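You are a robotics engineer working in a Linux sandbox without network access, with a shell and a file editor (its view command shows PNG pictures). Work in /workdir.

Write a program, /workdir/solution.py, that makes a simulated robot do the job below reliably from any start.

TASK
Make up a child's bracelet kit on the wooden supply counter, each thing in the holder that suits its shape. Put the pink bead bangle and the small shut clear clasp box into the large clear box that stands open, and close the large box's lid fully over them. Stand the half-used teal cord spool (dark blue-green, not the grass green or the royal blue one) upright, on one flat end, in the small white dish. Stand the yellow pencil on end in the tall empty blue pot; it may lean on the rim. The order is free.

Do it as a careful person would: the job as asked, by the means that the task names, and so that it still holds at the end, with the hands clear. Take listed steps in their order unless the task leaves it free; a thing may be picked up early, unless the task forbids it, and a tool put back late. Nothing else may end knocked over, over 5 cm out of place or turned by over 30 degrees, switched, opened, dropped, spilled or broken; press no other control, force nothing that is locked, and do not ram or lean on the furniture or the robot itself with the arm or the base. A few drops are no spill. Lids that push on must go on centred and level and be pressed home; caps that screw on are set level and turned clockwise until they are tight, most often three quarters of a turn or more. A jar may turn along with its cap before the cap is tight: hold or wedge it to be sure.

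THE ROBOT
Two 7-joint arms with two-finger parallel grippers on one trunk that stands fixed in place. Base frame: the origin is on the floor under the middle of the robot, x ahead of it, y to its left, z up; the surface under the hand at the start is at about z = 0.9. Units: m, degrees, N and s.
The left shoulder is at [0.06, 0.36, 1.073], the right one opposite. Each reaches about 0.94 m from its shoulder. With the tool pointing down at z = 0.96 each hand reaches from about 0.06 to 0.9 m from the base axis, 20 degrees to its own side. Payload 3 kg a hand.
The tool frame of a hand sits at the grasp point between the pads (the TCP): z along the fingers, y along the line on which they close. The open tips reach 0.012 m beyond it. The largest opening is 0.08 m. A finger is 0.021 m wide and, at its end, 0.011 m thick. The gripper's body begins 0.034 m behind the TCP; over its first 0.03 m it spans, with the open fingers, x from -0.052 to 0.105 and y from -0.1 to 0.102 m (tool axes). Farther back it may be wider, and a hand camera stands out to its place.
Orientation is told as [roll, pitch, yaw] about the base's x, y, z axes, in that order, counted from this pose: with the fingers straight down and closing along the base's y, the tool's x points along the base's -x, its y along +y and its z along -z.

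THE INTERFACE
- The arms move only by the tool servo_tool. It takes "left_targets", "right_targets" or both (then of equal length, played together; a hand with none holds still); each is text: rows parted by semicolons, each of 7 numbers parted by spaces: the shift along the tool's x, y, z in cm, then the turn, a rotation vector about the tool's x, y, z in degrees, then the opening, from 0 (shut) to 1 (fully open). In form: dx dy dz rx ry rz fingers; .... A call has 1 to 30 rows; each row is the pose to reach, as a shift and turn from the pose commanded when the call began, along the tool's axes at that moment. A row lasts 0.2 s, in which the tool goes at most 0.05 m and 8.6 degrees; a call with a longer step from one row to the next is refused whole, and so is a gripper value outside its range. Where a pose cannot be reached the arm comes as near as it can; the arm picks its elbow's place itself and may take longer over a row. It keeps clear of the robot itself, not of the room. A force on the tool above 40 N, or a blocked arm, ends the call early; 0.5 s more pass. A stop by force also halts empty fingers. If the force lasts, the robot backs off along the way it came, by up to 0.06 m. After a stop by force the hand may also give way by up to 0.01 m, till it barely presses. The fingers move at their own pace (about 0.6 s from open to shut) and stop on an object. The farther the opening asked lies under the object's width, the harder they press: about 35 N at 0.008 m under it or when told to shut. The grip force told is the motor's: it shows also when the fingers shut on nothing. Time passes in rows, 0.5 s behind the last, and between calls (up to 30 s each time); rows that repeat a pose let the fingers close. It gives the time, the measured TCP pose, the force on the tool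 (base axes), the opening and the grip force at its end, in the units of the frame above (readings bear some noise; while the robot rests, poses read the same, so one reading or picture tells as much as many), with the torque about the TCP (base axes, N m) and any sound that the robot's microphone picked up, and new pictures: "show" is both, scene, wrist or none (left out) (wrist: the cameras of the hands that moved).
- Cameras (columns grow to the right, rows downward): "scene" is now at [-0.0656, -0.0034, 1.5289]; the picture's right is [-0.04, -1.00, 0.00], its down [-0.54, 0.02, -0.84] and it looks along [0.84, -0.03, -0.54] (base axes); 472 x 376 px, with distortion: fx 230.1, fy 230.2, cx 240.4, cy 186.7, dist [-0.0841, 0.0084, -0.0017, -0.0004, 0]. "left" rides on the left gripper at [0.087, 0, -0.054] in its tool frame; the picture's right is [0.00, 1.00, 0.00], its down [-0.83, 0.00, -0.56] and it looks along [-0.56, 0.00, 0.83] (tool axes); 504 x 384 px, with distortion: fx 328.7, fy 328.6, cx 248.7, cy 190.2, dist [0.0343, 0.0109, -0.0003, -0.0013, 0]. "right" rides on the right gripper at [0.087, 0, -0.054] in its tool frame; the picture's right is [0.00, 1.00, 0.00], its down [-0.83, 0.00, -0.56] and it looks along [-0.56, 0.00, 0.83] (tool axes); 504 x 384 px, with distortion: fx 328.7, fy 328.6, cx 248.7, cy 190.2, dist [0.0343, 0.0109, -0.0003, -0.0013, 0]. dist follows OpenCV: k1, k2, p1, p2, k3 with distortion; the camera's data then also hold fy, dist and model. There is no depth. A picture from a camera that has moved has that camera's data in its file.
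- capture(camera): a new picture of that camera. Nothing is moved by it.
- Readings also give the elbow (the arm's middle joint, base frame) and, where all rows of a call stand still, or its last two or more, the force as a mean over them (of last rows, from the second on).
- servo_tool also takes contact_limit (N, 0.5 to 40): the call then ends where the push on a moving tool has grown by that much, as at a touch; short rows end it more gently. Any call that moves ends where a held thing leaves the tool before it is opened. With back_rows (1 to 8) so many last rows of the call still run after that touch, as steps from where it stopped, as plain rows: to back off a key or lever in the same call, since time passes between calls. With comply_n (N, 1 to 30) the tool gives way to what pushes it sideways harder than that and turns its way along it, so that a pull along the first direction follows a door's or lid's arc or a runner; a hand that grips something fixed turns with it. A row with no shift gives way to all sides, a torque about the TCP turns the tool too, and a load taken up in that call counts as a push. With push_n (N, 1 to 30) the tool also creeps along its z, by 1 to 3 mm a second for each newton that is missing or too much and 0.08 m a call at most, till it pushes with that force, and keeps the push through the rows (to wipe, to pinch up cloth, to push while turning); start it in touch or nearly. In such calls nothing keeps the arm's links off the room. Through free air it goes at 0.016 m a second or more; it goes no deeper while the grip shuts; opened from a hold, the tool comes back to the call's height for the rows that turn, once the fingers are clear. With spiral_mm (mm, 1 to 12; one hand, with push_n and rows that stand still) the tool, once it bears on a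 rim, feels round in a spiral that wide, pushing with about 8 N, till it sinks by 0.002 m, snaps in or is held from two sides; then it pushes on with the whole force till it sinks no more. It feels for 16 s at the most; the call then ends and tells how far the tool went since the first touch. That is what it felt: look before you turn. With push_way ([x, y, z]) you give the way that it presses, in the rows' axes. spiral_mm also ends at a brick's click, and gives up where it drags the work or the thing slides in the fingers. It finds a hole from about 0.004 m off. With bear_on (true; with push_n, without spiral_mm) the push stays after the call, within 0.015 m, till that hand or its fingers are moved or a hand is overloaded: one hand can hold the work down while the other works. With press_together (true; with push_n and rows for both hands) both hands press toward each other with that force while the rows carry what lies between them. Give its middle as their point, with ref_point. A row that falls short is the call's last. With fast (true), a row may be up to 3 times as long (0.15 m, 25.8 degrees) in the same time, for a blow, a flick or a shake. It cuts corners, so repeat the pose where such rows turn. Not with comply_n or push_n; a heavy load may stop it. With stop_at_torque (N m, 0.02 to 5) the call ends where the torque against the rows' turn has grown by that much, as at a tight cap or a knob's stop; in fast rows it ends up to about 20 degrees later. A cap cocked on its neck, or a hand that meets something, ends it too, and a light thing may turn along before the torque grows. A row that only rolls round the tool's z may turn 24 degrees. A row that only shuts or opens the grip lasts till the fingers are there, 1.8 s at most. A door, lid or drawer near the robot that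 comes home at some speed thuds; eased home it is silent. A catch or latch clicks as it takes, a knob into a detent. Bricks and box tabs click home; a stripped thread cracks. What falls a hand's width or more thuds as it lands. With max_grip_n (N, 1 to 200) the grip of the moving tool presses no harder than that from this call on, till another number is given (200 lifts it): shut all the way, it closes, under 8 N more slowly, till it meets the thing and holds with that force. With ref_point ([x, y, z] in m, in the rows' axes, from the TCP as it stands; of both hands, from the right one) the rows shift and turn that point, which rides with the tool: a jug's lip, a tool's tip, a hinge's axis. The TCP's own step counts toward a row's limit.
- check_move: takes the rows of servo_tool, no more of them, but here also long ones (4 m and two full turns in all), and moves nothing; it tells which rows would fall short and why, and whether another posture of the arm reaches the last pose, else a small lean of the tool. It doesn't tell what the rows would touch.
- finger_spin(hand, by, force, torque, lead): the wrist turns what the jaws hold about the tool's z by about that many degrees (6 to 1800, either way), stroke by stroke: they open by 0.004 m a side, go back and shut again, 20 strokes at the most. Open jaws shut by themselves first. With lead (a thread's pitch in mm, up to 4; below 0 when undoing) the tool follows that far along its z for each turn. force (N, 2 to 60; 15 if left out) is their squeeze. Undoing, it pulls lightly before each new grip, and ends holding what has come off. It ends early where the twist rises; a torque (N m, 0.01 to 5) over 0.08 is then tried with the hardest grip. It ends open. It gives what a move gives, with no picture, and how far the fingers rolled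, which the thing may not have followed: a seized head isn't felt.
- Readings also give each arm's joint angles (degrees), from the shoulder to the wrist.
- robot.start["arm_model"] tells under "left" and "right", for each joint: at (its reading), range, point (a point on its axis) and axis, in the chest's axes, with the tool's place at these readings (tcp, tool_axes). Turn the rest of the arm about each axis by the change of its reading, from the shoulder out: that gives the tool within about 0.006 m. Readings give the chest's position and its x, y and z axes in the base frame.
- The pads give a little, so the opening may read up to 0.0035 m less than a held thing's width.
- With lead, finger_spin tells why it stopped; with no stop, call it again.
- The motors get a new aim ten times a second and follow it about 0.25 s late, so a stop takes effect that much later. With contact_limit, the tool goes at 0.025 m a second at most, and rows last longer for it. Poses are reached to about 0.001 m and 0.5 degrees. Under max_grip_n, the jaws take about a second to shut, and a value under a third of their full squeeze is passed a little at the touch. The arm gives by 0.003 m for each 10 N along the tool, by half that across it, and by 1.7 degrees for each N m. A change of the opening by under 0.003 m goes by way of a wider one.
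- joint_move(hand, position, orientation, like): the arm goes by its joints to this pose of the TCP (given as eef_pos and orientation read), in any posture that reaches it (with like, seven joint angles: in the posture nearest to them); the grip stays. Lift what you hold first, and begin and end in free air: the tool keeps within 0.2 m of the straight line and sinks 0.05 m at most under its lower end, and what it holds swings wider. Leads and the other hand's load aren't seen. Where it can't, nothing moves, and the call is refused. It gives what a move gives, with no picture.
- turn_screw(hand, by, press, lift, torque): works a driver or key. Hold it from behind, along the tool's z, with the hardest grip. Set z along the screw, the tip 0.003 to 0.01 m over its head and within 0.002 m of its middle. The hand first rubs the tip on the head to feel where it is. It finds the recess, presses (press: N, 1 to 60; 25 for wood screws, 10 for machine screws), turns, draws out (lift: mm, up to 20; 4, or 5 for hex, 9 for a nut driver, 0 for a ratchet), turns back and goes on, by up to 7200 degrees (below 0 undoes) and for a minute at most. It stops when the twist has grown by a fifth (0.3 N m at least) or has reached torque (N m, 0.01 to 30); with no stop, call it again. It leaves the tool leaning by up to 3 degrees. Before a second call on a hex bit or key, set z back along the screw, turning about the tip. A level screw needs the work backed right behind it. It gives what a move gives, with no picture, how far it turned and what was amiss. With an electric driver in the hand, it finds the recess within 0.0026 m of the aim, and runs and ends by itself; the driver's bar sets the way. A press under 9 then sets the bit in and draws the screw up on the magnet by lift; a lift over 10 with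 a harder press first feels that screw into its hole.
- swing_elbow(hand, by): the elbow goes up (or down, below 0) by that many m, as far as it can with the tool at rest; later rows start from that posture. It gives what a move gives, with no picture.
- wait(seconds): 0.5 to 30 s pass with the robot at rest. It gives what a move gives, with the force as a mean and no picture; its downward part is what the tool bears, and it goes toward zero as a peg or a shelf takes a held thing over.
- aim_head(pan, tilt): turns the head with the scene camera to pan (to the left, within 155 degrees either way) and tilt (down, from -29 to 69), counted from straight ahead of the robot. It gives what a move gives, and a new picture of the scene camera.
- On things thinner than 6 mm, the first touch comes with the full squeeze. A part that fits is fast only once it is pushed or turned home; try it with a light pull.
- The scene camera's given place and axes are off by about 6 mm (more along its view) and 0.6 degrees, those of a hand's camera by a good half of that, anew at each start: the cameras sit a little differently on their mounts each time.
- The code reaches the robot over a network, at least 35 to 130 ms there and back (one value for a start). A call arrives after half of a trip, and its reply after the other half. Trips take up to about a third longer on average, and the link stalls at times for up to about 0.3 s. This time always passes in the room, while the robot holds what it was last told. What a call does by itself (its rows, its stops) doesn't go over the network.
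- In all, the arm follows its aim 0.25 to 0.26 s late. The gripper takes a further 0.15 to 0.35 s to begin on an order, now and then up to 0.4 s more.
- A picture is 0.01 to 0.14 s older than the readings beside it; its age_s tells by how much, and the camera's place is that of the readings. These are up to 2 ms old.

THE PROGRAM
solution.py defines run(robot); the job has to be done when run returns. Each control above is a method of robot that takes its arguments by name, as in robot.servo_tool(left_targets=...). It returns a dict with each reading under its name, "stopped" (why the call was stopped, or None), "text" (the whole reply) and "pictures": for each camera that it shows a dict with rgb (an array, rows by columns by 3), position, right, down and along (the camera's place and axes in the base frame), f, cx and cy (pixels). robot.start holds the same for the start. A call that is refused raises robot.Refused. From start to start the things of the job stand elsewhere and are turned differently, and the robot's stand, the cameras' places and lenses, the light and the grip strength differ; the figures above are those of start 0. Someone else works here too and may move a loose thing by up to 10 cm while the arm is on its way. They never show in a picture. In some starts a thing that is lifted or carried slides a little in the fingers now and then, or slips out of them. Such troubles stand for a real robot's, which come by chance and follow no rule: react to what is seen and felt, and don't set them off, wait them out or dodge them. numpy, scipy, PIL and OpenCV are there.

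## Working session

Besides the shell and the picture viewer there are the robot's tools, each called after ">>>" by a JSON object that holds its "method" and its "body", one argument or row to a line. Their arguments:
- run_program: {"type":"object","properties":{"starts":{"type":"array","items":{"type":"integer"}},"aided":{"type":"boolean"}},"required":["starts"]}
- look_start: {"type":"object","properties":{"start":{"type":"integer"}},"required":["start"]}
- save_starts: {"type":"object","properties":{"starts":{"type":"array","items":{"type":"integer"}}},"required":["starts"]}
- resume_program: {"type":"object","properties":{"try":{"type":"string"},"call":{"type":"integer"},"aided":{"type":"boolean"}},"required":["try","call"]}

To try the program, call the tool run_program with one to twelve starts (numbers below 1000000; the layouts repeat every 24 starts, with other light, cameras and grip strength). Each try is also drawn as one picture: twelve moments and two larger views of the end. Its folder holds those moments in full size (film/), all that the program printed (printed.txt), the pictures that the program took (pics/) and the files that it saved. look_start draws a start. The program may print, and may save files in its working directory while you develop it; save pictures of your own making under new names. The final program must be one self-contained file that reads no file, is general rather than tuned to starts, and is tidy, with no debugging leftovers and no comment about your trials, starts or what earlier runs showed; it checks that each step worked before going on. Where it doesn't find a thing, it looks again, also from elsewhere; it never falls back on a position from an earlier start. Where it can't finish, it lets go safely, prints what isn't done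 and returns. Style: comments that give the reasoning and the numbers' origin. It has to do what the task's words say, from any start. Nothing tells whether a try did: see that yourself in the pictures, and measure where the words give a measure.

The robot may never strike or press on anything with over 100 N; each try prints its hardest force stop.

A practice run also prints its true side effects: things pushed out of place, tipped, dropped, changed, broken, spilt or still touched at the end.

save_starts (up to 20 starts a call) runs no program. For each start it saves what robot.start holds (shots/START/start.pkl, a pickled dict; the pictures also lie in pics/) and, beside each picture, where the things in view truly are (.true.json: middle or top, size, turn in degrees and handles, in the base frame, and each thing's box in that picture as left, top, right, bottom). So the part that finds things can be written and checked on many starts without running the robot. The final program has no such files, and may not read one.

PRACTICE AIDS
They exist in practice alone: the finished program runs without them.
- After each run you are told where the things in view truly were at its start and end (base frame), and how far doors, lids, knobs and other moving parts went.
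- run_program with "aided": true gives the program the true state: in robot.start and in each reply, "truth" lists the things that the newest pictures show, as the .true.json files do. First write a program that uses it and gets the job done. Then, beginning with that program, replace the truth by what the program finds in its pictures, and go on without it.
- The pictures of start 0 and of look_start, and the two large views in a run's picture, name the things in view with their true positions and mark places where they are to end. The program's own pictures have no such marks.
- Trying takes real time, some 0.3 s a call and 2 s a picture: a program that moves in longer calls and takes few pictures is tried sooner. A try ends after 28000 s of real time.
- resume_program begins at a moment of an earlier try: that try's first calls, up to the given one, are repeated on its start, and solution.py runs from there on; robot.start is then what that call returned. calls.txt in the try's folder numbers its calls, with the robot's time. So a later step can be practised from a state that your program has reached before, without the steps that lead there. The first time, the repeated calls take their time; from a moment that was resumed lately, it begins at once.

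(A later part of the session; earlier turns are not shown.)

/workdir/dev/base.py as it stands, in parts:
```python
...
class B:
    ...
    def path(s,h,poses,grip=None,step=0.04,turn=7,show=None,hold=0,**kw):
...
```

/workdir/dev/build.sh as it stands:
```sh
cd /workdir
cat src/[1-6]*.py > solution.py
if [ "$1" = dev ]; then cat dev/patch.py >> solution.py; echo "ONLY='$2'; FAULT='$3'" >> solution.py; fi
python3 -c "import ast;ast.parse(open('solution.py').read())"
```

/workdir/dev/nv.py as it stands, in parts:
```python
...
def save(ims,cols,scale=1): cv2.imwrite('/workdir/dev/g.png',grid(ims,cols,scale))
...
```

>>> {"method": "run_program", "body": {
  "starts": [72013,72014,72015,72016,72017,72018,72019,72020,72021,72022,72023,72024]
}}

```text
start 72013: the program ran to its end; ended at 326 s after 133 calls; force stops 0; side effects: none; picture: runs/052_start72013/film.png
truly, at the start (base frame, m): bead bangle middle [0.51, -0.146, 0.904], turned 75.0 degrees; card box middle [0.738, -0.177, 0.918], turned -84.0 degrees; clasp box middle [0.571, -0.33, 0.904], turned -46.0 degrees; card box lid middle [0.806, -0.17, 0.991], turned to 100.1 degrees (shut 0.0, open 170.0); half-used cord spool middle [0.669, 0.102, 0.923], turned 169.0 degrees; sorting dish middle [0.528, 0.136, 0.916], turned -151.0 degrees; pencil middle [0.523, 0.298, 0.904], turned -101.0 degrees; spare tool pot middle [0.698, 0.252, 0.955], turned -68.0 degrees; spray bottle trigger middle [0.864, -0.304, 1.125], turned to -0.0 degrees (shut 0.0, open 20.0); bead jar lid middle [0.85, 0.21, 0.994], turned -90.0 degrees; clasp box lid middle [0.57, -0.33, 0.912], turned to -0.0 degrees (shut 0.0, open 170.0); lobster clasp middle [0.596, -0.339, 0.903], turned -59.0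 degrees; lobster clasp middle [0.587, -0.347, 0.903], turned 126.0 degrees; lobster clasp middle [0.58, -0.355, 0.903], turned -38.0 degrees
truly, at the end (base frame, m): bead bangle middle [0.73, -0.209, 0.906], turned 112.0 degrees; card box middle [0.738, -0.177, 0.918], turned -84.0 degrees; clasp box middle [0.725, -0.132, 0.906], turned 6.0 degrees; card box lid middle [0.738, -0.177, 0.939], turned to -0.0 degrees (shut 0.0, open 170.0); half-used cord spool middle [0.523, 0.131, 0.927], turned 170.0 degrees; sorting dish middle [0.526, 0.134, 0.916], turned -151.0 degrees; pencil middle [0.731, 0.284, 0.988], turned -135.0 degrees; spare tool pot middle [0.698, 0.252, 0.955], turned -68.0 degrees
truly, parts that move: card box lid turns from 0 (shut) to 170 (open) degrees: 100.1 at the start, -0 to 100.2 on the way, -0 at the end; spray bottle trigger turns from 0 (shut) to 20 (open) degrees: -0 at the start, -0 to -0 on the way, -0 at the end; clasp box lid turns from 0 (shut) to 170 (open) degrees: -0 at the start, -0 to -0 on the way, -0 at the end; top supply unit drawer slides from 0 (shut) to 475 (open) mm: 0 at the start, 0 to 0 on the way, 0 at the end; second supply unit drawer slides from 0 (shut) to 475 (open) mm: 0 at the start, 0 to 0 on the way, 0 at the end; dial turns from 0 (shut) to 355 (open) degrees: 0 at the start, 0 to 0 on the way, 0 at the end
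The kit is made up.

start 72014: the program ran to its end; ended at 353 s after 137 calls; force stops 0; side effects: none; picture: runs/052_start72014/film.png
truly, at the start (base frame, m): bead bangle middle [0.693, -0.423, 0.904], turned 10.0 degrees; card box middle [0.627, -0.069, 0.918], turned -178.0 degrees; clasp box middle [0.602, -0.33, 0.904], turned -97.0 degrees; card box lid middle [0.63, -0.138, 0.991], turned to 100.1 degrees (shut 0.0, open 170.0); half-used cord spool middle [0.714, 0.15, 0.923], turned -32.0 degrees; sorting dish middle [0.807, 0.028, 0.916], turned -1.0 degrees; pencil middle [0.524, 0.171, 0.904], turned -78.0 degrees; spare tool pot middle [0.733, 0.335, 0.955], turned 18.0 degrees; spray bottle trigger middle [0.864, -0.304, 1.125], turned to -0.0 degrees (shut 0.0, open 20.0); clasp box lid middle [0.601, -0.33, 0.912], turned to -0.0 degrees (shut 0.0, open 170.0); lobster clasp middle [0.588, -0.352, 0.903], turned -89.0 degrees; lobster clasp middle [0.599, -0.353, 0.903], turned 75.0 degrees; lobster clasp middle [0.61, -0.355, 0.903], turned -112.0 degrees; spray bottle middle [0.87, -0.34, 1.035], turned -80.0 degrees; bead jar lid middle [0.85, 0.21, 0.994], turned -90.0 degrees; bead jar middle [0.85, 0.21, 0.949], turned -90.0 degrees
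truly, at the end (base frame, m): bead bangle middle [0.595, -0.053, 0.906], turned -77.0 degrees; card box middle [0.627, -0.069, 0.918], turned -178.0 degrees; clasp box middle [0.674, -0.059, 0.906], turned -87.0 degrees; card box lid middle [0.627, -0.069, 0.939], turned to -0.0 degrees (shut 0.0, open 170.0); half-used cord spool middle [0.809, 0.026, 0.927], turned -78.0 degrees; sorting dish middle [0.807, 0.028, 0.916], turned -1.0 degrees; pencil middle [0.686, 0.334, 0.988], turned 174.0 degrees; spare tool pot middle [0.733, 0.335, 0.955], turned 18.0 degrees
truly, parts that move: card box lid turns from 0 (shut) to 170 (open) degrees: 100.1 at the start, -0 to 100.2 on the way, -0 at the end; spray bottle trigger turns from 0 (shut) to 20 (open) degrees: -0 at the start, -0 to -0 on the way, -0 at the end; clasp box lid turns from 0 (shut) to 170 (open) degrees: -0 at the start, -0 to -0 on the way, -0 at the end; top supply unit drawer slides from 0 (shut) to 475 (open) mm: 0 at the start, 0 to 0 on the way, 0 at the end; second supply unit drawer slides from 0 (shut) to 475 (open) mm: 0 at the start, 0 to 0 on the way, 0 at the end; dial turns from 0 (shut) to 355 (open) degrees: 0 at the start, 0 to 0 on the way, 0 at the end
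The kit is made up.

start 72015: the program ran to its end; ended at 346 s after 138 calls; force stops 0; side effects: none; picture: runs/052_start72015/film.png
truly, at the start (base frame, m): bead bangle middle [0.512, -0.414, 0.904], turned 53.0 degrees; card box middle [0.648, -0.232, 0.918], turned -131.0 degrees; clasp box middle [0.802, -0.538, 0.904], turned 29.0 degrees; card box lid middle [0.7, -0.277, 0.991], turned to 100.1 degrees (shut 0.0, open 170.0); half-used cord spool middle [0.622, -0.013, 0.923], turned 6.0 degrees; sorting dish middle [0.896, -0.007, 0.916], turned -101.0 degrees; pencil middle [0.533, 0.013, 0.904], turned 102.0 degrees; spare tool pot middle [0.723, 0.239, 0.955], turned -176.0 degrees; bead jar lid middle [0.85, 0.16, 0.994], turned -90.0 degrees; bead jar middle [0.85, 0.16, 0.949], turned -90.0 degrees
truly, at the end (base frame, m): bead bangle middle [0.621, -0.249, 0.906], turned 87.0 degrees; card box middle [0.648, -0.232, 0.918], turned -131.0 degrees; clasp box middle [0.672, -0.191, 0.906], turned -40.0 degrees; card box lid middle [0.648, -0.232, 0.939], turned to -0.0 degrees (shut 0.0, open 170.0); half-used cord spool middle [0.894, -0.008, 0.927], turned 56.0 degrees; sorting dish middle [0.896, -0.007, 0.916], turned -101.0 degrees; pencil middle [0.677, 0.239, 0.988], turned -178.0 degrees; spare tool pot middle [0.723, 0.239, 0.955], turned -176.0 degrees
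truly, parts that move: card box lid turns from 0 (shut) to 170 (open) degrees: 100.1 at the start, -0 to 100.2 on the way, -0 at the end; clasp box lid turns from 0 (shut) to 170 (open) degrees: -0 at the start, -0 to -0 on the way, -0 at the end; spray bottle trigger turns from 0 (shut) to 20 (open) degrees: -0 at the start, -0 to -0 on the way, -0 at the end; top supply unit drawer slides from 0 (shut) to 475 (open) mm: 0 at the start, 0 to 0 on the way, 0 at the end; supply cupboard door turns from 0 (shut) to 108 (open) degrees: 0 at the start, 0 to 0 on the way, 0 at the end; second supply unit drawer slides from 0 (shut) to 475 (open) mm: 0 at the start, 0 to 0 on the way, 0 at the end
The kit is made up.

start 72016: the program ran to its end; ended at 344 s after 137 calls; force stops 0; side effects: none; picture: runs/052_start72016/film.png
truly, at the start (base frame, m): bead bangle middle [0.577, -0.389, 0.904], turned 52.0 degrees; card box middle [0.587, -0.09, 0.918], turned -7.0 degrees; clasp box middle [0.796, -0.346, 0.904], turned 119.0 degrees; card box lid middle [0.595, -0.022, 0.991], turned to 100.1 degrees (shut 0.0, open 170.0); half-used cord spool middle [0.843, 0.126, 0.923], turned 4.0 degrees; sorting dish middle [0.798, -0.078, 0.916], turned -60.0 degrees; pencil middle [0.55, 0.096, 0.904], turned 111.0 degrees; spare tool pot middle [0.619, 0.292, 0.955], turned -153.0 degrees; bead jar lid middle [0.9, 0.21, 0.994], turned -90.0 degrees; bead jar middle [0.9, 0.21, 0.949], turned -90.0 degrees
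truly, at the end (base frame, m): bead bangle middle [0.553, -0.1, 0.906], turned 45.0 degrees; card box middle [0.587, -0.091, 0.918], turned -7.0 degrees; clasp box middle [0.63, -0.105, 0.906], turned -97.0 degrees; card box lid middle [0.587, -0.09, 0.939], turned to -0.0 degrees (shut 0.0, open 170.0); half-used cord spool middle [0.798, -0.078, 0.927], turned -26.0 degrees; sorting dish middle [0.798, -0.078, 0.916], turned -60.0 degrees; pencil middle [0.573, 0.29, 0.987], turned 5.0 degrees; spare tool pot middle [0.619, 0.292, 0.955], turned -153.0 degrees
truly, parts that move: card box lid turns from 0 (shut) to 170 (open) degrees: 100.1 at the start, -0 to 100.2 on the way, -0 at the end; clasp box lid turns from 0 (shut) to 170 (open) degrees: -0 at the start, -0 to -0 on the way, -0 at the end; spray bottle trigger turns from 0 (shut) to 20 (open) degrees: -0 at the start, -0 to -0 on the way, -0 at the end; top supply unit drawer slides from 0 (shut) to 475 (open) mm: 0 at the start, 0 to 0 on the way, 0 at the end; second supply unit drawer slides from 0 (shut) to 475 (open) mm: 0 at the start, 0 to 0 on the way, 0 at the end; supply cupboard door turns from 0 (shut) to 108 (open) degrees: 0 at the start, 0 to 0 on the way, 0 at the end
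The kit is made up.

start 72017: the program ran to its end; ended at 340 s after 137 calls; force stops 0; side effects: none; picture: runs/052_start72017/film.png
truly, at the start (base frame, m): bead bangle middle [0.582, -0.201, 0.904], turned 150.0 degrees; card box middle [0.522, 0.017, 0.918], turned -15.0 degrees; clasp box middle [0.535, -0.346, 0.904], turned -147.0 degrees; card box lid middle [0.54, 0.083, 0.991], turned to 100.1 degrees (shut 0.0, open 170.0); half-used cord spool middle [0.716, 0.098, 0.923], turned -34.0 degrees; sorting dish middle [0.845, -0.018, 0.916], turned 74.0 degrees; pencil middle [0.472, 0.235, 0.904], turned 108.0 degrees; spare tool pot middle [0.641, 0.379, 0.955], turned -26.0 degrees; spray bottle trigger middle [0.814, -0.254, 1.125], turned to -0.0 degrees (shut 0.0, open 20.0); spray bottle middle [0.82, -0.29, 1.035], turned -80.0 degrees; bead jar lid middle [0.8, 0.26, 0.994], turned -90.0 degrees; clasp box lid middle [0.535, -0.346, 0.912], turned to -0.0 degrees (shut 0.0, open 170.0); bead jar middle [0.8, 0.26, 0.949], turned -90.0 degrees; bead tub middle [0.825, 0.375, 0.92], turned -90.0 degrees
truly, at the end (base frame, m): bead bangle middle [0.489, 0.016, 0.906], turned 150.0 degrees; card box middle [0.522, 0.016, 0.918], turned -15.0 degrees; clasp box middle [0.565, -0.004, 0.906], turned -106.0 degrees; card box lid middle [0.522, 0.017, 0.939], turned to -0.0 degrees (shut 0.0, open 170.0); half-used cord spool middle [0.843, -0.018, 0.927], turned -19.0 degrees; sorting dish middle [0.845, -0.018, 0.916], turned 74.0 degrees; pencil middle [0.595, 0.376, 0.987], turned 3.0 degrees; spare tool pot middle [0.641, 0.379, 0.955], turned -26.0 degrees; microfibre cloth middle [0.557, -0.532, 0.903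]
truly, parts that move: card box lid turns from 0 (shut) to 170 (open) degrees: 100.1 at the start, -0 to 100.2 on the way, -0 at the end; spray bottle trigger turns from 0 (shut) to 20 (open) degrees: -0 at the start, -0 to -0 on the way, -0 at the end; clasp box lid turns from 0 (shut) to 170 (open) degrees: -0 at the start, -0 to -0 on the way, -0 at the end; top supply unit drawer slides from 0 (shut) to 475 (open) mm: 0 at the start, 0 to 0 on the way, 0 at the end; second supply unit drawer slides from 0 (shut) to 475 (open) mm: 0 at the start, 0 to 0 on the way, 0 at the end; dial turns from 0 (shut) to 355 (open) degrees: 0 at the start, 0 to 0 on the way, 0 at the end
The kit is made up.

start 72018: the program ran to its end; ended at 349 s after 137 calls; force stops 0; side effects: none; picture: runs/052_start72018/film.png
truly, at the start (base frame, m): bead bangle middle [0.701, -0.327, 0.904], turned -73.0 degrees; card box middle [0.564, -0.16, 0.918], turned -110.0 degrees; clasp box middle [0.746, -0.126, 0.904], turned 170.0 degrees; card box lid middle [0.628, -0.184, 0.991], turned to 100.1 degrees (shut 0.0, open 170.0); half-used cord spool middle [0.544, 0.009, 0.923], turned 117.0 degrees; sorting dish middle [0.725, 0.053, 0.916], turned 144.0 degrees; pencil middle [0.513, 0.361, 0.904], turned 83.0 degrees; spare tool pot middle [0.643, 0.288, 0.955], turned 15.0 degrees; spray bottle trigger middle [0.864, -0.254, 1.125], turned to -0.0 degrees (shut 0.0, open 20.0); spray bottle middle [0.87, -0.29, 1.035], turned -80.0 degrees; lobster clasp middle [0.721, -0.133, 0.903], turned 156.0 degrees; clasp box lid middle [0.746, -0.126, 0.912], turned to -0.0 degrees (shut 0.0, open 170.0); lobster clasp middle [0.723, -0.121, 0.903],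 turned -17.0 degrees; lobster clasp middle [0.724, -0.111, 0.903], turned 179.0 degrees; bead jar lid middle [0.85, 0.26, 0.994], turned -90.0 degrees; microfibre cloth middle [0.607, -0.532, 0.903]
truly, at the end (base frame, m): bead bangle middle [0.543, -0.186, 0.906], turned -91.0 degrees; card box middle [0.563, -0.16, 0.918], turned -110.0 degrees; clasp box middle [0.572, -0.113, 0.906], turned -20.0 degrees; card box lid middle [0.564, -0.16, 0.939], turned to -0.0 degrees (shut 0.0, open 170.0); half-used cord spool middle [0.726, 0.052, 0.927], turned 123.0 degrees; sorting dish middle [0.725, 0.053, 0.916], turned 144.0 degrees; pencil middle [0.677, 0.32, 0.988], turned 43.0 degrees; spare tool pot middle [0.643, 0.288, 0.955], turned 15.0 degrees
truly, parts that move: card box lid turns from 0 (shut) to 170 (open) degrees: 100.1 at the start, -0 to 100.2 on the way, -0 at the end; spray bottle trigger turns from 0 (shut) to 20 (open) degrees: -0 at the start, -0 to -0 on the way, -0 at the end; clasp box lid turns from 0 (shut) to 170 (open) degrees: -0 at the start, -0 to -0 on the way, -0 at the end; top supply unit drawer slides from 0 (shut) to 475 (open) mm: 0 at the start, 0 to 0 on the way, 0 at the end; second supply unit drawer slides from 0 (shut) to 475 (open) mm: 0 at the start, 0 to 0 on the way, 0 at the end; dial turns from 0 (shut) to 355 (open) degrees: 0 at the start, 0 to 0 on the way, 0 at the end
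The kit is made up.

start 72019: the program ran to its end; ended at 348 s after 136 calls; force stops 0; side effects: none; picture: runs/052_start72019/film.png
truly, at the start (base frame, m): bead bangle middle [0.542, -0.468, 0.904], turned -67.0 degrees; card box middle [0.574, -0.262, 0.918], turned -109.0 degrees; clasp box middle [0.721, -0.368, 0.904], turned -178.0 degrees; card box lid middle [0.639, -0.285, 0.991], turned to 100.1 degrees (shut 0.0, open 170.0); half-used cord spool middle [0.824, 0.072, 0.923], turned -63.0 degrees; sorting dish middle [0.721, -0.088, 0.916], turned 54.0 degrees; pencil middle [0.495, 0.104, 0.904], turned -97.0 degrees; spare tool pot middle [0.605, 0.25, 0.955], turned 88.0 degrees; spray bottle trigger middle [0.864, -0.354, 1.125], turned to -0.0 degrees (shut 0.0, open 20.0); clasp box lid middle [0.721, -0.367, 0.912], turned to -0.0 degrees (shut 0.0, open 170.0); spray bottle middle [0.87, -0.39, 1.035], turned -80.0 degrees; microfibre cloth middle [0.607, -0.632, 0.903]
truly, at the end (base frame, m): bead bangle middle [0.554, -0.288, 0.906], turned -9.0 degrees; card box middle [0.574, -0.262, 0.918], turned -109.0 degrees; clasp box middle [0.581, -0.216, 0.906], turned -19.0 degrees; card box lid middle [0.574, -0.262, 0.939], turned to -0.0 degrees (shut 0.0, open 170.0); half-used cord spool middle [0.722, -0.088, 0.927], turned -81.0 degrees; sorting dish middle [0.721, -0.088, 0.916], turned 54.0 degrees; pencil middle [0.559, 0.25, 0.988], turned 178.0 degrees; spare tool pot middle [0.605, 0.25, 0.955], turned 88.0 degrees
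truly, parts that move: card box lid turns from 0 (shut) to 170 (open) degrees: 100.1 at the start, -0 to 100.2 on the way, -0 at the end; spray bottle trigger turns from 0 (shut) to 20 (open) degrees: -0 at the start, -0 to -0 on the way, -0 at the end; clasp box lid turns from 0 (shut) to 170 (open) degrees: -0 at the start, -0 to -0 on the way, -0 at the end; top supply unit drawer slides from 0 (shut) to 475 (open) mm: 0 at the start, 0 to 0 on the way, 0 at the end; supply cupboard door turns from 0 (shut) to 108 (open) degrees: 0 at the start, 0 to 0 on the way, 0 at the end; second supply unit drawer slides from 0 (shut) to 475 (open) mm: 0 at the start, 0 to 0 on the way, 0 at the end
The kit is made up.

start 72020: the program ran to its end; ended at 431 s after 163 calls; force stops 0; side effects: none; picture: runs/052_start72020/film.png
truly, at the start (base frame, m): bead bangle middle [0.503, -0.242, 0.904], turned -96.0 degrees; card box middle [0.524, -0.046, 0.918], turned 47.0 degrees; clasp box middle [0.734, -0.369, 0.904], turned -72.0 degrees; card box lid middle [0.474, 0.0, 0.991], turned to 100.1 degrees (shut 0.0, open 170.0); half-used cord spool middle [0.665, 0.072, 0.923], turned 95.0 degrees; sorting dish middle [0.725, -0.039, 0.916], turned 115.0 degrees; pencil middle [0.456, 0.18, 0.904], turned -90.0 degrees; spare tool pot middle [0.531, 0.368, 0.955], turned -154.0 degrees; spray bottle trigger middle [0.814, -0.254, 1.125], turned to -0.0 degrees (shut 0.0, open 20.0); spray bottle middle [0.82, -0.29, 1.035], turned -80.0 degrees; bead jar lid middle [0.8, 0.26, 0.994], turned -90.0 degrees; clasp box lid middle [0.733, -0.369, 0.912], turned to -0.0 degrees (shut 0.0, open 170.0); lobster clasp middle [0.73, -0.396, 0.903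], turned -63.0 degrees; bead jar middle [0.8, 0.26, 0.949], turned -90.0 degrees
truly, at the end (base frame, m): bead bangle middle [0.512, -0.078, 0.906], turned -74.0 degrees; card box middle [0.524, -0.047, 0.918], turned 47.0 degrees; clasp box middle [0.562, -0.017, 0.906], turned -43.0 degrees; card box lid middle [0.524, -0.046, 0.939], turned to -0.0 degrees (shut 0.0, open 170.0); half-used cord spool middle [0.725, -0.038, 0.927], turned 95.0 degrees; sorting dish middle [0.725, -0.039, 0.916], turned 115.0 degrees; pencil middle [0.484, 0.367, 0.988], turned -180.0 degrees; spare tool pot middle [0.531, 0.368, 0.955], turned -154.0 degrees; microfibre cloth middle [0.557, -0.532, 0.903]
truly, parts that move: card box lid turns from 0 (shut) to 170 (open) degrees: 100.1 at the start, -0 to 100.2 on the way, -0 at the end; spray bottle trigger turns from 0 (shut) to 20 (open) degrees: -0 at the start, -0 to -0 on the way, -0 at the end; clasp box lid turns from 0 (shut) to 170 (open) degrees: -0 at the start, -0 to -0 on the way, -0 at the end; top supply unit drawer slides from 0 (shut) to 475 (open) mm: 0 at the start, 0 to 0 on the way, 0 at the end; second supply unit drawer slides from 0 (shut) to 475 (open) mm: 0 at the start, 0 to 0 on the way, 0 at the end
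The kit is made up.

start 72021: the program ran to its end; ended at 348 s after 137 calls; force stops 0; side effects: none; picture: runs/052_start72021/film.png
truly, at the start (base frame, m): bead bangle middle [0.514, -0.272, 0.904], turned 49.0 degrees; card box middle [0.72, -0.118, 0.918], turned 98.0 degrees; clasp box middle [0.641, -0.295, 0.904], turned -24.0 degrees; card box lid middle [0.652, -0.128, 0.991], turned to 100.1 degrees (shut 0.0, open 170.0); half-used cord spool middle [0.84, 0.025, 0.923], turned 94.0 degrees; sorting dish middle [0.733, 0.166, 0.916], turned 18.0 degrees; pencil middle [0.533, 0.049, 0.904], turned -55.0 degrees; spare tool pot middle [0.624, 0.319, 0.955], turned -16.0 degrees; spray bottle trigger middle [0.864, -0.304, 1.125], turned to -0.0 degrees (shut 0.0, open 20.0); clasp box lid middle [0.641, -0.295, 0.912], turned to -0.0 degrees (shut 0.0, open 170.0); lobster clasp middle [0.658, -0.315, 0.903], turned -17.0 degrees; lobster clasp middle [0.662, -0.304, 0.903], turned 148.0 degrees; lobster clasp middle [0.667, -0.295, 0.903], turned -37.0 degrees; bead jar lid middle [0.85, 0.21, 0.994], turned -90.0 degrees; spray bottle middle [0.87, -0.34, 1.035], turned -80.0 degrees; microfibre cloth middle [0.607, -0.582, 0.903]
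truly, at the end (base frame, m): bead bangle middle [0.734, -0.148, 0.906], turned 24.0 degrees; card box middle [0.721, -0.118, 0.918], turned 98.0 degrees; clasp box middle [0.722, -0.072, 0.906], turned 8.0 degrees; card box lid middle [0.721, -0.118, 0.939], turned to -0.0 degrees (shut 0.0, open 170.0); half-used cord spool middle [0.734, 0.168, 0.927], turned 145.0 degrees; sorting dish middle [0.733, 0.166, 0.916], turned 18.0 degrees; pencil middle [0.58, 0.33, 0.987], turned 149.0 degrees; spare tool pot middle [0.624, 0.319, 0.955], turned -16.0 degrees
truly, parts that move: card box lid turns from 0 (shut) to 170 (open) degrees: 100.1 at the start, -0 to 100.2 on the way, -0 at the end; spray bottle trigger turns from 0 (shut) to 20 (open) degrees: -0 at the start, -0 to -0 on the way, -0 at the end; clasp box lid turns from 0 (shut) to 170 (open) degrees: -0 at the start, -0 to -0 on the way, -0 at the end; top supply unit drawer slides from 0 (shut) to 475 (open) mm: 0 at the start, 0 to 0 on the way, 0 at the end; second supply unit drawer slides from 0 (shut) to 475 (open) mm: 0 at the start, 0 to 0 on the way, 0 at the end
The kit is made up.

start 72022: the program ran to its end; ended at 333 s after 134 calls; force stops 0; side effects: none; picture: runs/052_start72022/film.png
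truly, at the start (base frame, m): bead bangle middle [0.63, -0.411, 0.904], turned 66.0 degrees; card box middle [0.659, -0.238, 0.918], turned -53.0 degrees; clasp box middle [0.761, -0.53, 0.904], turned -79.0 degrees; card box lid middle [0.714, -0.197, 0.991], turned to 100.1 degrees (shut 0.0, open 170.0); half-used cord spool middle [0.52, -0.096, 0.923], turned 106.0 degrees; sorting dish middle [0.84, 0.009, 0.916], turned 80.0 degrees; pencil middle [0.518, 0.066, 0.904], turned -105.0 degrees; spare tool pot middle [0.562, 0.281, 0.955], turned -96.0 degrees; spray bottle trigger middle [0.814, -0.304, 1.125], turned to -0.0 degrees (shut 0.0, open 20.0); microfibre cloth middle [0.557, -0.582, 0.903]; spray bottle middle [0.82, -0.34, 1.035], turned -80.0 degrees; clasp box lid middle [0.76, -0.53, 0.912], turned to -0.0 degrees (shut 0.0, open 170.0); sponge middle [0.57, -0.75, 0.916]; bead jar lid middle [0.8, 0.21, 0.994], turned -90.0 degrees
truly, at the end (base frame, m): bead bangle middle [0.634, -0.22, 0.906], turned 55.0 degrees; card box middle [0.659, -0.238, 0.918], turned -53.0 degrees; clasp box middle [0.679, -0.28, 0.906], turned -143.0 degrees; card box lid middle [0.659, -0.238, 0.939], turned to -0.0 degrees (shut 0.0, open 170.0); half-used cord spool middle [0.837, 0.009, 0.927], turned 77.0 degrees; sorting dish middle [0.84, 0.009, 0.916], turned 80.0 degrees; pencil middle [0.515, 0.279, 0.988], turned 179.0 degrees; spare tool pot middle [0.562, 0.281, 0.955], turned -96.0 degrees; microfibre cloth middle [0.557, -0.582, 0.903]
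truly, parts that move: card box lid turns from 0 (shut) to 170 (open) degrees: 100.1 at the start, -0 to 100.2 on the way, -0 at the end; spray bottle trigger turns from 0 (shut) to 20 (open) degrees: -0 at the start, -0 to -0 on the way, -0 at the end; clasp box lid turns from 0 (shut) to 170 (open) degrees: -0 at the start, -0 to -0 on the way, -0 at the end; top supply unit drawer slides from 0 (shut) to 475 (open) mm: 0 at the start, 0 to 0 on the way, 0 at the end; second supply unit drawer slides from 0 (shut) to 475 (open) mm: 0 at the start, 0 to 0 on the way, 0 at the end
The kit is made up.

start 72023: the program ran to its end; ended at 365 s after 147 calls; force stops 0; side effects: none; picture: runs/052_start72023/film.png
truly, at the start (base frame, m): bead bangle middle [0.516, -0.321, 0.904], turned -87.0 degrees; card box middle [0.547, -0.15, 0.918], turned -83.0 degrees; clasp box middle [0.748, -0.554, 0.904], turned -78.0 degrees; card box lid middle [0.615, -0.142, 0.991], turned to 100.1 degrees (shut 0.0, open 170.0); half-used cord spool middle [0.777, 0.028, 0.923], turned -152.0 degrees; sorting dish middle [0.804, -0.101, 0.916], turned 67.0 degrees; pencil middle [0.54, 0.014, 0.904], turned -139.0 degrees; spare tool pot middle [0.676, 0.205, 0.955], turned -120.0 degrees; bead jar lid middle [0.85, 0.16, 0.994], turned -90.0 degrees
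truly, at the end (base frame, m): bead bangle middle [0.541, -0.182, 0.906], turned -129.0 degrees; card box middle [0.546, -0.15, 0.918], turned -83.0 degrees; clasp box middle [0.532, -0.106, 0.906], turned -173.0 degrees; card box lid middle [0.547, -0.15, 0.939], turned to -0.0 degrees (shut 0.0, open 170.0); half-used cord spool middle [0.804, -0.103, 0.927], turned -156.0 degrees; sorting dish middle [0.804, -0.101, 0.916], turned 67.0 degrees; pencil middle [0.63, 0.203, 0.988], turned 177.0 degrees; spare tool pot middle [0.676, 0.205, 0.955], turned -120.0 degrees
truly, parts that move: card box lid turns from 0 (shut) to 170 (open) degrees: 100.1 at the start, -0 to 100.2 on the way, -0 at the end; spray bottle trigger turns from 0 (shut) to 20 (open) degrees: -0 at the start, -0 to -0 on the way, -0 at the end; clasp box lid turns from 0 (shut) to 170 (open) degrees: -0 at the start, -0 to -0 on the way, -0 at the end; top supply unit drawer slides from 0 (shut) to 475 (open) mm: 0 at the start, 0 to 0 on the way, 0 at the end; second supply unit drawer slides from 0 (shut) to 475 (open) mm: 0 at the start, 0 to 0 on the way, 0 at the end
The kit is made up.

start 72024: the program ran to its end; ended at 344 s after 138 calls; force stops 0; side effects: none; picture: runs/052_start72024/film.png
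truly, at the start (base frame, m): bead bangle middle [0.449, -0.299, 0.904], turned 1.0 degrees; card box middle [0.612, -0.178, 0.918], turned -170.0 degrees; clasp box middle [0.49, -0.419, 0.904], turned -37.0 degrees; card box lid middle [0.623, -0.245, 0.991], turned to 100.1 degrees (shut 0.0, open 170.0); half-used cord spool middle [0.613, 0.183, 0.923], turned 7.0 degrees; sorting dish middle [0.768, -0.035, 0.916], turned -143.0 degrees; pencil middle [0.507, 0.142, 0.904], turned 77.0 degrees; spare tool pot middle [0.61, 0.291, 0.955], turned -81.0 degrees; spray bottle trigger middle [0.814, -0.304, 1.125], turned to -0.0 degrees (shut 0.0, open 20.0); clasp box lid middle [0.49, -0.419, 0.912], turned to -0.0 degrees (shut 0.0, open 170.0); lobster clasp middle [0.516, -0.424, 0.903], turned -50.0 degrees; lobster clasp middle [0.509, -0.433, 0.903], turned 135.0 degrees; spray bottle middle [0.82, -0.34, 1.035], turned -80.0 degrees; microfibre cloth middle [0.557, -0.582, 0.903]; bead jar lid middle [0.8, 0.21, 0.994], turned -90.0 degrees; bead jar middle [0.8, 0.21, 0.949], turned -90.0 degrees
truly, at the end (base frame, m): bead bangle middle [0.581, -0.172, 0.906], turned -67.0 degrees; card box middle [0.612, -0.177, 0.918], turned -171.0 degrees; clasp box middle [0.656, -0.159, 0.906], turned -80.0 degrees; card box lid middle [0.612, -0.177, 0.939], turned to -0.0 degrees (shut 0.0, open 170.0); half-used cord spool middle [0.77, -0.036, 0.927], turned 2.0 degrees; sorting dish middle [0.768, -0.035, 0.916], turned -143.0 degrees; pencil middle [0.563, 0.295, 0.988], turned 0.0 degrees; spare tool pot middle [0.61, 0.291, 0.955], turned -81.0 degrees; microfibre cloth middle [0.557, -0.582, 0.903]
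truly, parts that move: card box lid turns from 0 (shut) to 170 (open) degrees: 100.1 at the start, -0 to 100.2 on the way, -0 at the end; spray bottle trigger turns from 0 (shut) to 20 (open) degrees: -0 at the start, -0 to -0 on the way, -0 at the end; clasp box lid turns from 0 (shut) to 170 (open) degrees: -0 at the start, -0 to -0 on the way, -0 at the end; top supply unit drawer slides from 0 (shut) to 475 (open) mm: 0 at the start, 0 to 0 on the way, 0 at the end; second supply unit drawer slides from 0 (shut) to 475 (open) mm: 0 at the start, 0 to 0 on the way, 0 at the end; dial turns from 0 (shut) to 355 (open) degrees: 0 at the start, 0 to 0 on the way, 0 at the end
The kit is made up.
```

```bash
cd /workdir; python3 -c "
from PIL import Image, ImageDraw
import glob,os
W,H=378,288
o=Image.new('RGB',(W*4,H*3))
for i,s in enumerate(range(72013,72025)):
    fs=sorted(f for f in glob.glob(f'runs/052_start{s}/pics/*.png') if 'scene' not in f)
    im=Image.open(fs[-1]).resize((W,H))
    ImageDraw.Draw(im).text((4,4),f'{s} '+os.path.basename(fs[-1]),fill=(255,255,0))
    o.paste(im,((i%4)*W,(i//4)*H))
o.save('/tmp/m052.png')
"; grep -c slipped runs/05[12]_start720*/printed.txt; cat dev/patch.py | head -120
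```

```text
runs/051_start72001/printed.txt:2
runs/051_start72002/printed.txt:0
runs/051_start72003/printed.txt:0
runs/051_start72004/printed.txt:0
runs/051_start72005/printed.txt:1
runs/051_start72006/printed.txt:0
runs/051_start72007/printed.txt:0
runs/051_start72008/printed.txt:0
runs/051_start72009/printed.txt:0
runs/051_start72010/printed.txt:3
runs/051_start72011/printed.txt:1
runs/051_start72012/printed.txt:0
runs/052_start72013/printed.txt:0
runs/052_start72014/printed.txt:0
runs/052_start72015/printed.txt:0
runs/052_start72016/printed.txt:0
runs/052_start72017/printed.txt:0
runs/052_start72018/printed.txt:0
runs/052_start72019/printed.txt:0
runs/052_start72020/printed.txt:0
runs/052_start72021/printed.txt:0
runs/052_start72022/printed.txt:0
runs/052_start72023/printed.txt:0
runs/052_start72024/printed.txt:0


# ======== DEV ONLY: logging; the program itself never reads the truth ========
import pickle, time, traceback
np.set_printoptions(precision=3, suppress=True, linewidth=200)
TN={'box':'card box','clasp':'clasp box','bangle':'bead bangle','spool':'half-used cord spool','dish':'sorting dish','pencil':'pencil','pot':'spare tool pot'}
class D: T={}; now=[]; n=0; t=0; calls=0; lob=0; depth=0
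def log(*a): print('%3d %3.0f'%(D.calls,D.t),' '*D.depth,*a,file=open('log.txt','a'))
class Spy:
    def __init__(s,r): s.r=r; s.start=r.start; s.Refused=r.Refused; s.upd(r.start)
    def upd(s,o):
        D.t=o.get('t',D.t)
        if o.get('truth'):
            D.now=[t['name'] for t in o['truth']]
            for t in o['truth']:
                old=D.T.get(t['name'])
                if old and t['name'] not in('lobster clasp','cord spool','bead','bead tub') and 'size' in t and np.linalg.norm(np.subtract(old['centre'],t['centre']))>0.004 and not any(a.hold and TN[a.hold.name]==t['name'] for a in D.job.arms): log('~~',t['name'],old['centre'],t['centre'],t['yaw'],t['tilt'])
                D.T[t['name']]=t
            lob=[t['tilt'] for t in o['truth'] if t['name']=='lobster clasp']
            if lob and max(lob)>25 and not D.lob: D.lob=1; log('LOBSTER',lob)
    def __getattr__(s,k):
        def f(**kw):
            D.calls+=1
            try: o=getattr(s.r,k)(**kw)
            except s.r.Refused as e: log('REFUSED',k,e); raise
            s.upd(o)
            if k=='servo_tool':
                f=max(np.linalg.norm(o[a+'_ft_force']) for a in('left','right'))
                if o['stopped'] and ('contact_limit' not in kw or f>10 or 'as was asked' not in o['stopped']): log('STOP %.0f N'%f,o['stopped'][:150])
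                if 'out of reach' in o['text']: log('OUT OF REACH')
            if k=='check_move' and 'every row is in reach' not in o['text']: log('check_move:',o['text'][:160].replace('\n',' '))
            for l in o['text'].split('\n'):
                if 'sound' in l or 'hear' in l: log('SOUND',l[:120])
            if k=='capture':
                c=kw['camera']; D.n+=1
                pickle.dump(dict(pic=o['pictures'][c],side=c,T=dict(D.T),now=D.now,at={n:tuple(f) for n,f in D.job.at.items()},lid=D.job.sight.lid,mounts=D.job.sight.mounts,head_shift=D.job.sight.head_shift,
                    arms={a.side:dict(aim=a.aim,tool=tuple(a.tool),width=a.width,hold=a.hold and (a.hold.name,tuple(a.hold.frame),a.hold.width),hidden=a.bodies() if c=='scene' else a.fingers()) for a in D.job.arms}),open('v%02d.pkl'%D.n,'wb'))
            return o
        return f
def err(name,f):
    t=D.T.get(TN.get(name))
    if not t: return '%s yaw %.0f'%(f.origin,f.yaw)
    h=HALF[name][2] if name in HALF else 0
    e=(f.place([0,0,h])-t['centre'])[:2]*1000; a=wrap(f.yaw-t['yaw'],180) if name in YAWS else 0
    return '%serr %.0f %.0f °%.0f tilt %.0f/%d'%('!! ' if np.hypot(*e)>10 or (abs(a)>6 and name!='pencil') else '',*e,a,f.tilt,t['tilt'])
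def spy(cls,name,before=None,after=None):
    f=getattr(cls,name)
    def g(s,*a,**k):
        t=time.process_time()
        if before: log(name,before(s,*a,**k))
        D.depth+=1
        try: r=f(s,*a,**k)
        finally: D.depth-=1
        if after:
            x=after(s,r,*a,**k); dt=time.process_time()-t
            if x is not None: log(name,'->',x,'cpu %.0f'%dt if dt>6 else '')
        return r
    setattr(cls,name,g)
_plain=is_plain
def is_plain(found,least=0.8,shown=0.5):
    D.fit='%.2f(%.2f)'%found[1:]; D.fits=getattr(D,'fits',[])+[D.fit]; return _plain(found,least,shown)
def fits():
    x=' '.join([f for f in getattr(D,'fits',[]) if f[-5:-1]>'0.50'][:7]); D.fits=[]; return x
spy(Sight,'track',after=lambda s,r,v,n:'v%d %s %s %s %s'%(D.n,n,r,fits(),err(n,s.at[n]) if r else 'LOST'))
spy(Sight,'find',after=lambda s,r,v,n,a:'v%d %s %s %s %s'%(D.n,n,r,fits(),err(n,s.at[n]) if r else 'LOST'))
spy(Sight,'chart',after=lambda s,r,v:'lid %s head %s %s '%(s.lid,s.head_shift*1000,fits())+' '.join('%s %s'%(n,s.at[n].origin[:2]) for n in LANDMARKS))
spy(Sight,'read_lid',after=lambda s,r,v:'v%d %s %s %s true %s'%(D.n,r,s.lid,fits(),D.T.get('card box lid',{}).get('now')))
def held(s,r,arm,*a):
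    o=D.hold.frame; n=arm.hold.frame
    return 'v%d %s slide %s turn %s %s'%(D.n,fits(),(1000*(n.place(HALF[arm.hold.name][2]*UP)-o.place(HALF[arm.hold.name][2]*UP))).round(),rotvec(n.axes@o.axes.T).round(),err(arm.hold.name,arm.tool@n))
spy(Sight,'read_hold',after=held)
def took(s,r,arm,grip,pose):
    D.hold=arm.hold; return '%s w %.4f'%(r,arm.width)
spy(Job,'take',after=took)
spy(Job,'choose',after=lambda s,p,n:'%s NOPLAN'%n if not p else '%s %s %s %s'%(n,p.arm.side,'ASIDE'*p.aside,p.pose))
spy(Job,'land',before=lambda s,arm,above,pose,aside:'%s %s'%(pose,'ASIDE'*aside),after=lambda s,r,*a:r)
spy(Job,'seek',before=lambda s,n,a:n)
spy(Job,'survey',before=lambda s:'')
spy(Job,'let_go',before=lambda s,a:'!!')
spy(Job,'swing_lid',before=lambda s,a:a,after=lambda s,r,a:'pressed %s lid %s'%(s.pressed,s.sight.lid))
spy(Job,'make_room',after=lambda s,r:'room %.3f'%s.planner.room('clasp') if s.sight.is_in('clasp') else 'clasp not in')
spy(Job,'first',after=lambda s,r,c:'NONE' if not r[0] else None)
spy(Job,'travel',after=lambda s,r,a,p,*k:None if r else '%s FAILED %s'%(a.side,p))
spy(Job,'still_holds',after=lambda s,r,a:None if r else 'SLIP at %s'%a.aim)
spy(Arm,'feel',after=lambda s,r,p,*k:'%s left %.1f mm'%(r,1000*np.linalg.norm(s.aim[:3]-p[:3])))
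spy(Job,'bring',after=lambda s,r,n:None if s.is_done(n) else '!! %s NOT DONE'%n)

FAULT=''
_put=Job.put
def put(s,arm,aside):
    name=arm.hold.name; done=D.__dict__.get('faulted',[])
    kind=dict(k.split(':') for k in FAULT.split(',') if k).get(name)
    if not kind or name in done or aside: return _put(s,arm,aside)
    D.faulted=done+[name]; R=np.random.default_rng(int(1e4*abs(s.robot.start['left_eef_pos'][0])))
    if kind=='side':
        arm.move([shifted(arm.aim,0.045*UP)])
        for sgn in R.permutation([1,-1]):
            p=pose_of(arm.tool@Frame(np.zeros(3),rot(x=sgn*R.uniform(55,65))),arm.aim[3])
            if arm.clearance(p,s.planner.cloud(),arm.width,arm.hold)>0.002 and arm.reaches([p]): arm.move([p]); break
    else:
        option,way=s.first(s.planner.carries(arm,False)); arm.follow(way); above,pose=option.poses
        a=R.uniform(0,6.28)
        if name=='spool': p=shifted(pose,np.array([np.cos(a),np.sin(a),0])*R.uniform(.012,.02)+0.034*UP)
        else: p=shifted(pose,-s.at['box'].axes[:,1]*R.uniform(.018,.034)+0.043*UP)
        arm.move([p],stride=.02)
    log('FAULT',name,kind); arm.set_fingers(min(arm.width+.015,.08)); arm.move([backed(arm.aim,.03)]); arm.grip(20); s.still_holds(arm)
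Job.put=put
def run(robot):
    for k in list(STEPS):
        if ONLY and k not in ONLY: del STEPS[k]
    D.job=Job(Spy(robot)); t=time.process_time()
    try: D.job.work()
    except Exception: log(traceback.format_exc()); raise
    log('END cpu %.0f'%(time.process_time()-t))
_check=Job.check
def check(s,arm,aside):
    if arm.hold.name=='pencil' and EXTRA: s.sight.shoot(arm)
    return _check(s,arm,aside)
Job.check=check
EXTRA=False
```

View /tmp/m052.png

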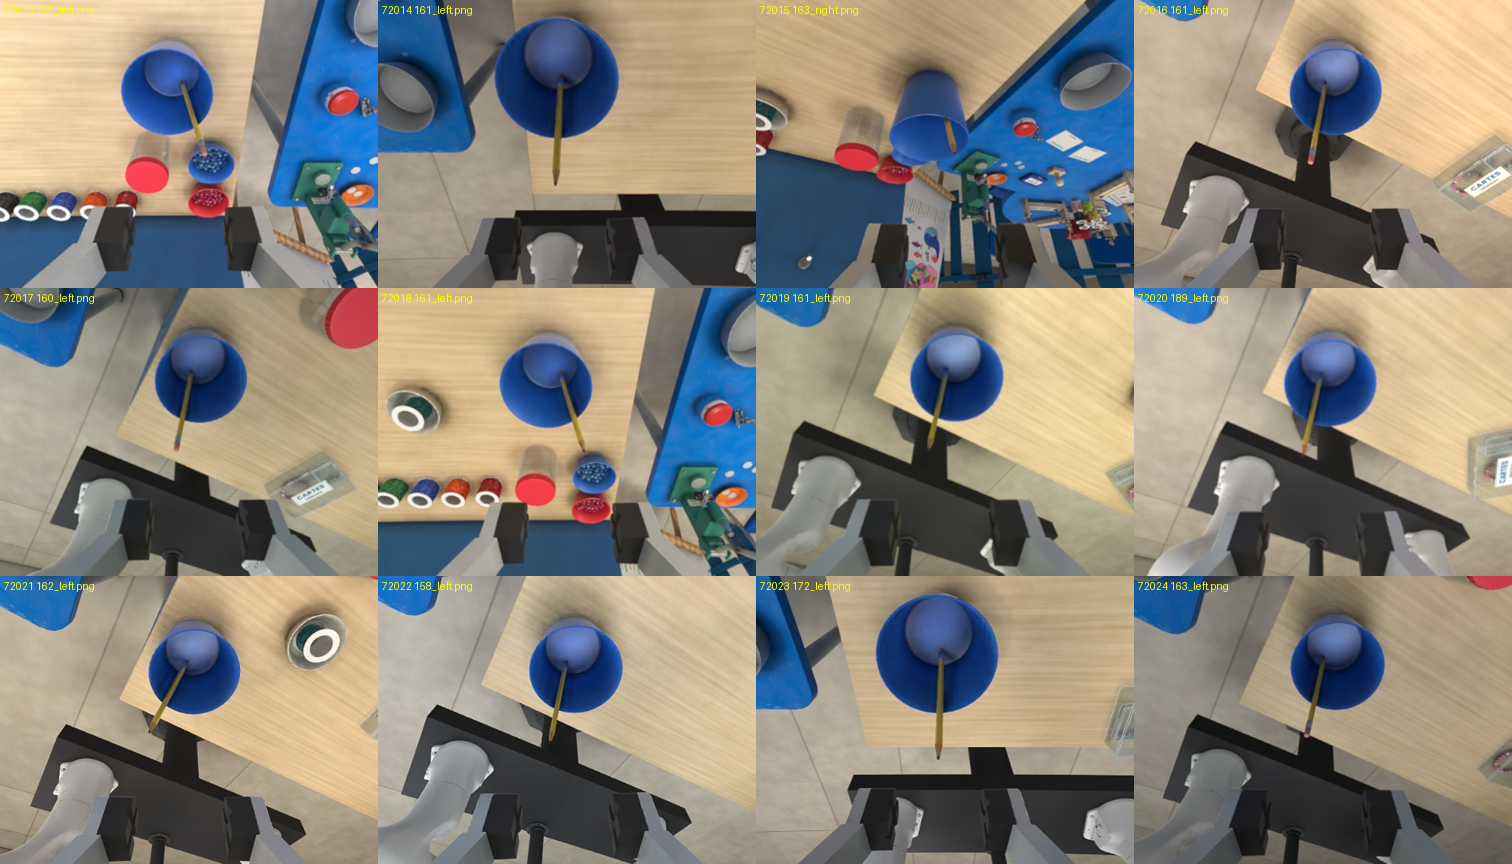

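```bash
cd /workdir; sh dev/build.sh dev; tail -3 solution.py
```

```text
Job.check=check
EXTRA=False
ONLY=''; FAULT=''
```

>>> {"method": "run_program", "body": {
  "starts": [72006],
  "aided": true
}}

```text
start 72006: the program ran to its end; ended at 345 s after 148 calls; force stops 0; side effects: none; picture: runs/053_start72006/film.png
truly, at the start (base frame, m): bead bangle middle [0.712, -0.344, 0.904], turned -178.0 degrees; card box middle [0.728, -0.022, 0.918], turned -179.0 degrees; clasp box middle [0.592, -0.345, 0.904], turned -164.0 degrees; card box lid middle [0.729, -0.091, 0.991], turned to 100.1 degrees (shut 0.0, open 170.0); half-used cord spool middle [0.691, 0.172, 0.923], turned 61.0 degrees; sorting dish middle [0.862, 0.078, 0.916], turned -96.0 degrees; pencil middle [0.572, 0.141, 0.904], turned 134.0 degrees; spare tool pot middle [0.745, 0.299, 0.955], turned -168.0 degrees; lobster clasp middle [0.566, -0.341, 0.903], turned -156.0 degrees; clasp box lid middle [0.592, -0.345, 0.912], turned to -0.0 degrees (shut 0.0, open 170.0); lobster clasp middle [0.569, -0.351, 0.903], turned 7.0 degrees; lobster clasp middle [0.572, -0.362, 0.903], turned -177.0 degrees; bead jar lid middle [0.9, 0.21, 0.994], turned -90.0 degrees
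truly, at the end (base frame, m): bead bangle middle [0.696, -0.013, 0.906], turned 95.0 degrees; card box middle [0.728, -0.022, 0.918], turned -179.0 degrees; clasp box middle [0.775, -0.015, 0.906], turned 91.0 degrees; card box lid middle [0.728, -0.022, 0.939], turned to -0.0 degrees (shut 0.0, open 170.0); half-used cord spool middle [0.859, 0.078, 0.927], turned 25.0 degrees; sorting dish middle [0.862, 0.078, 0.916], turned -96.0 degrees; pencil middle [0.699, 0.297, 0.988], turned -179.0 degrees; spare tool pot middle [0.745, 0.299, 0.955], turned -168.0 degrees
truly, parts that move: card box lid turns from 0 (shut) to 170 (open) degrees: 100.1 at the start, -0 to 100.2 on the way, -0 at the end; clasp box lid turns from 0 (shut) to 170 (open) degrees: -0 at the start, -0 to -0 on the way, -0 at the end; spray bottle trigger turns from 0 (shut) to 20 (open) degrees: -0 at the start, -0 to -0 on the way, -0 at the end; top supply unit drawer slides from 0 (shut) to 475 (open) mm: 0 at the start, 0 to 0 on the way, 0 at the end; second supply unit drawer slides from 0 (shut) to 475 (open) mm: 0 at the start, 0 to 0 on the way, 0 at the end
The kit is made up.
```

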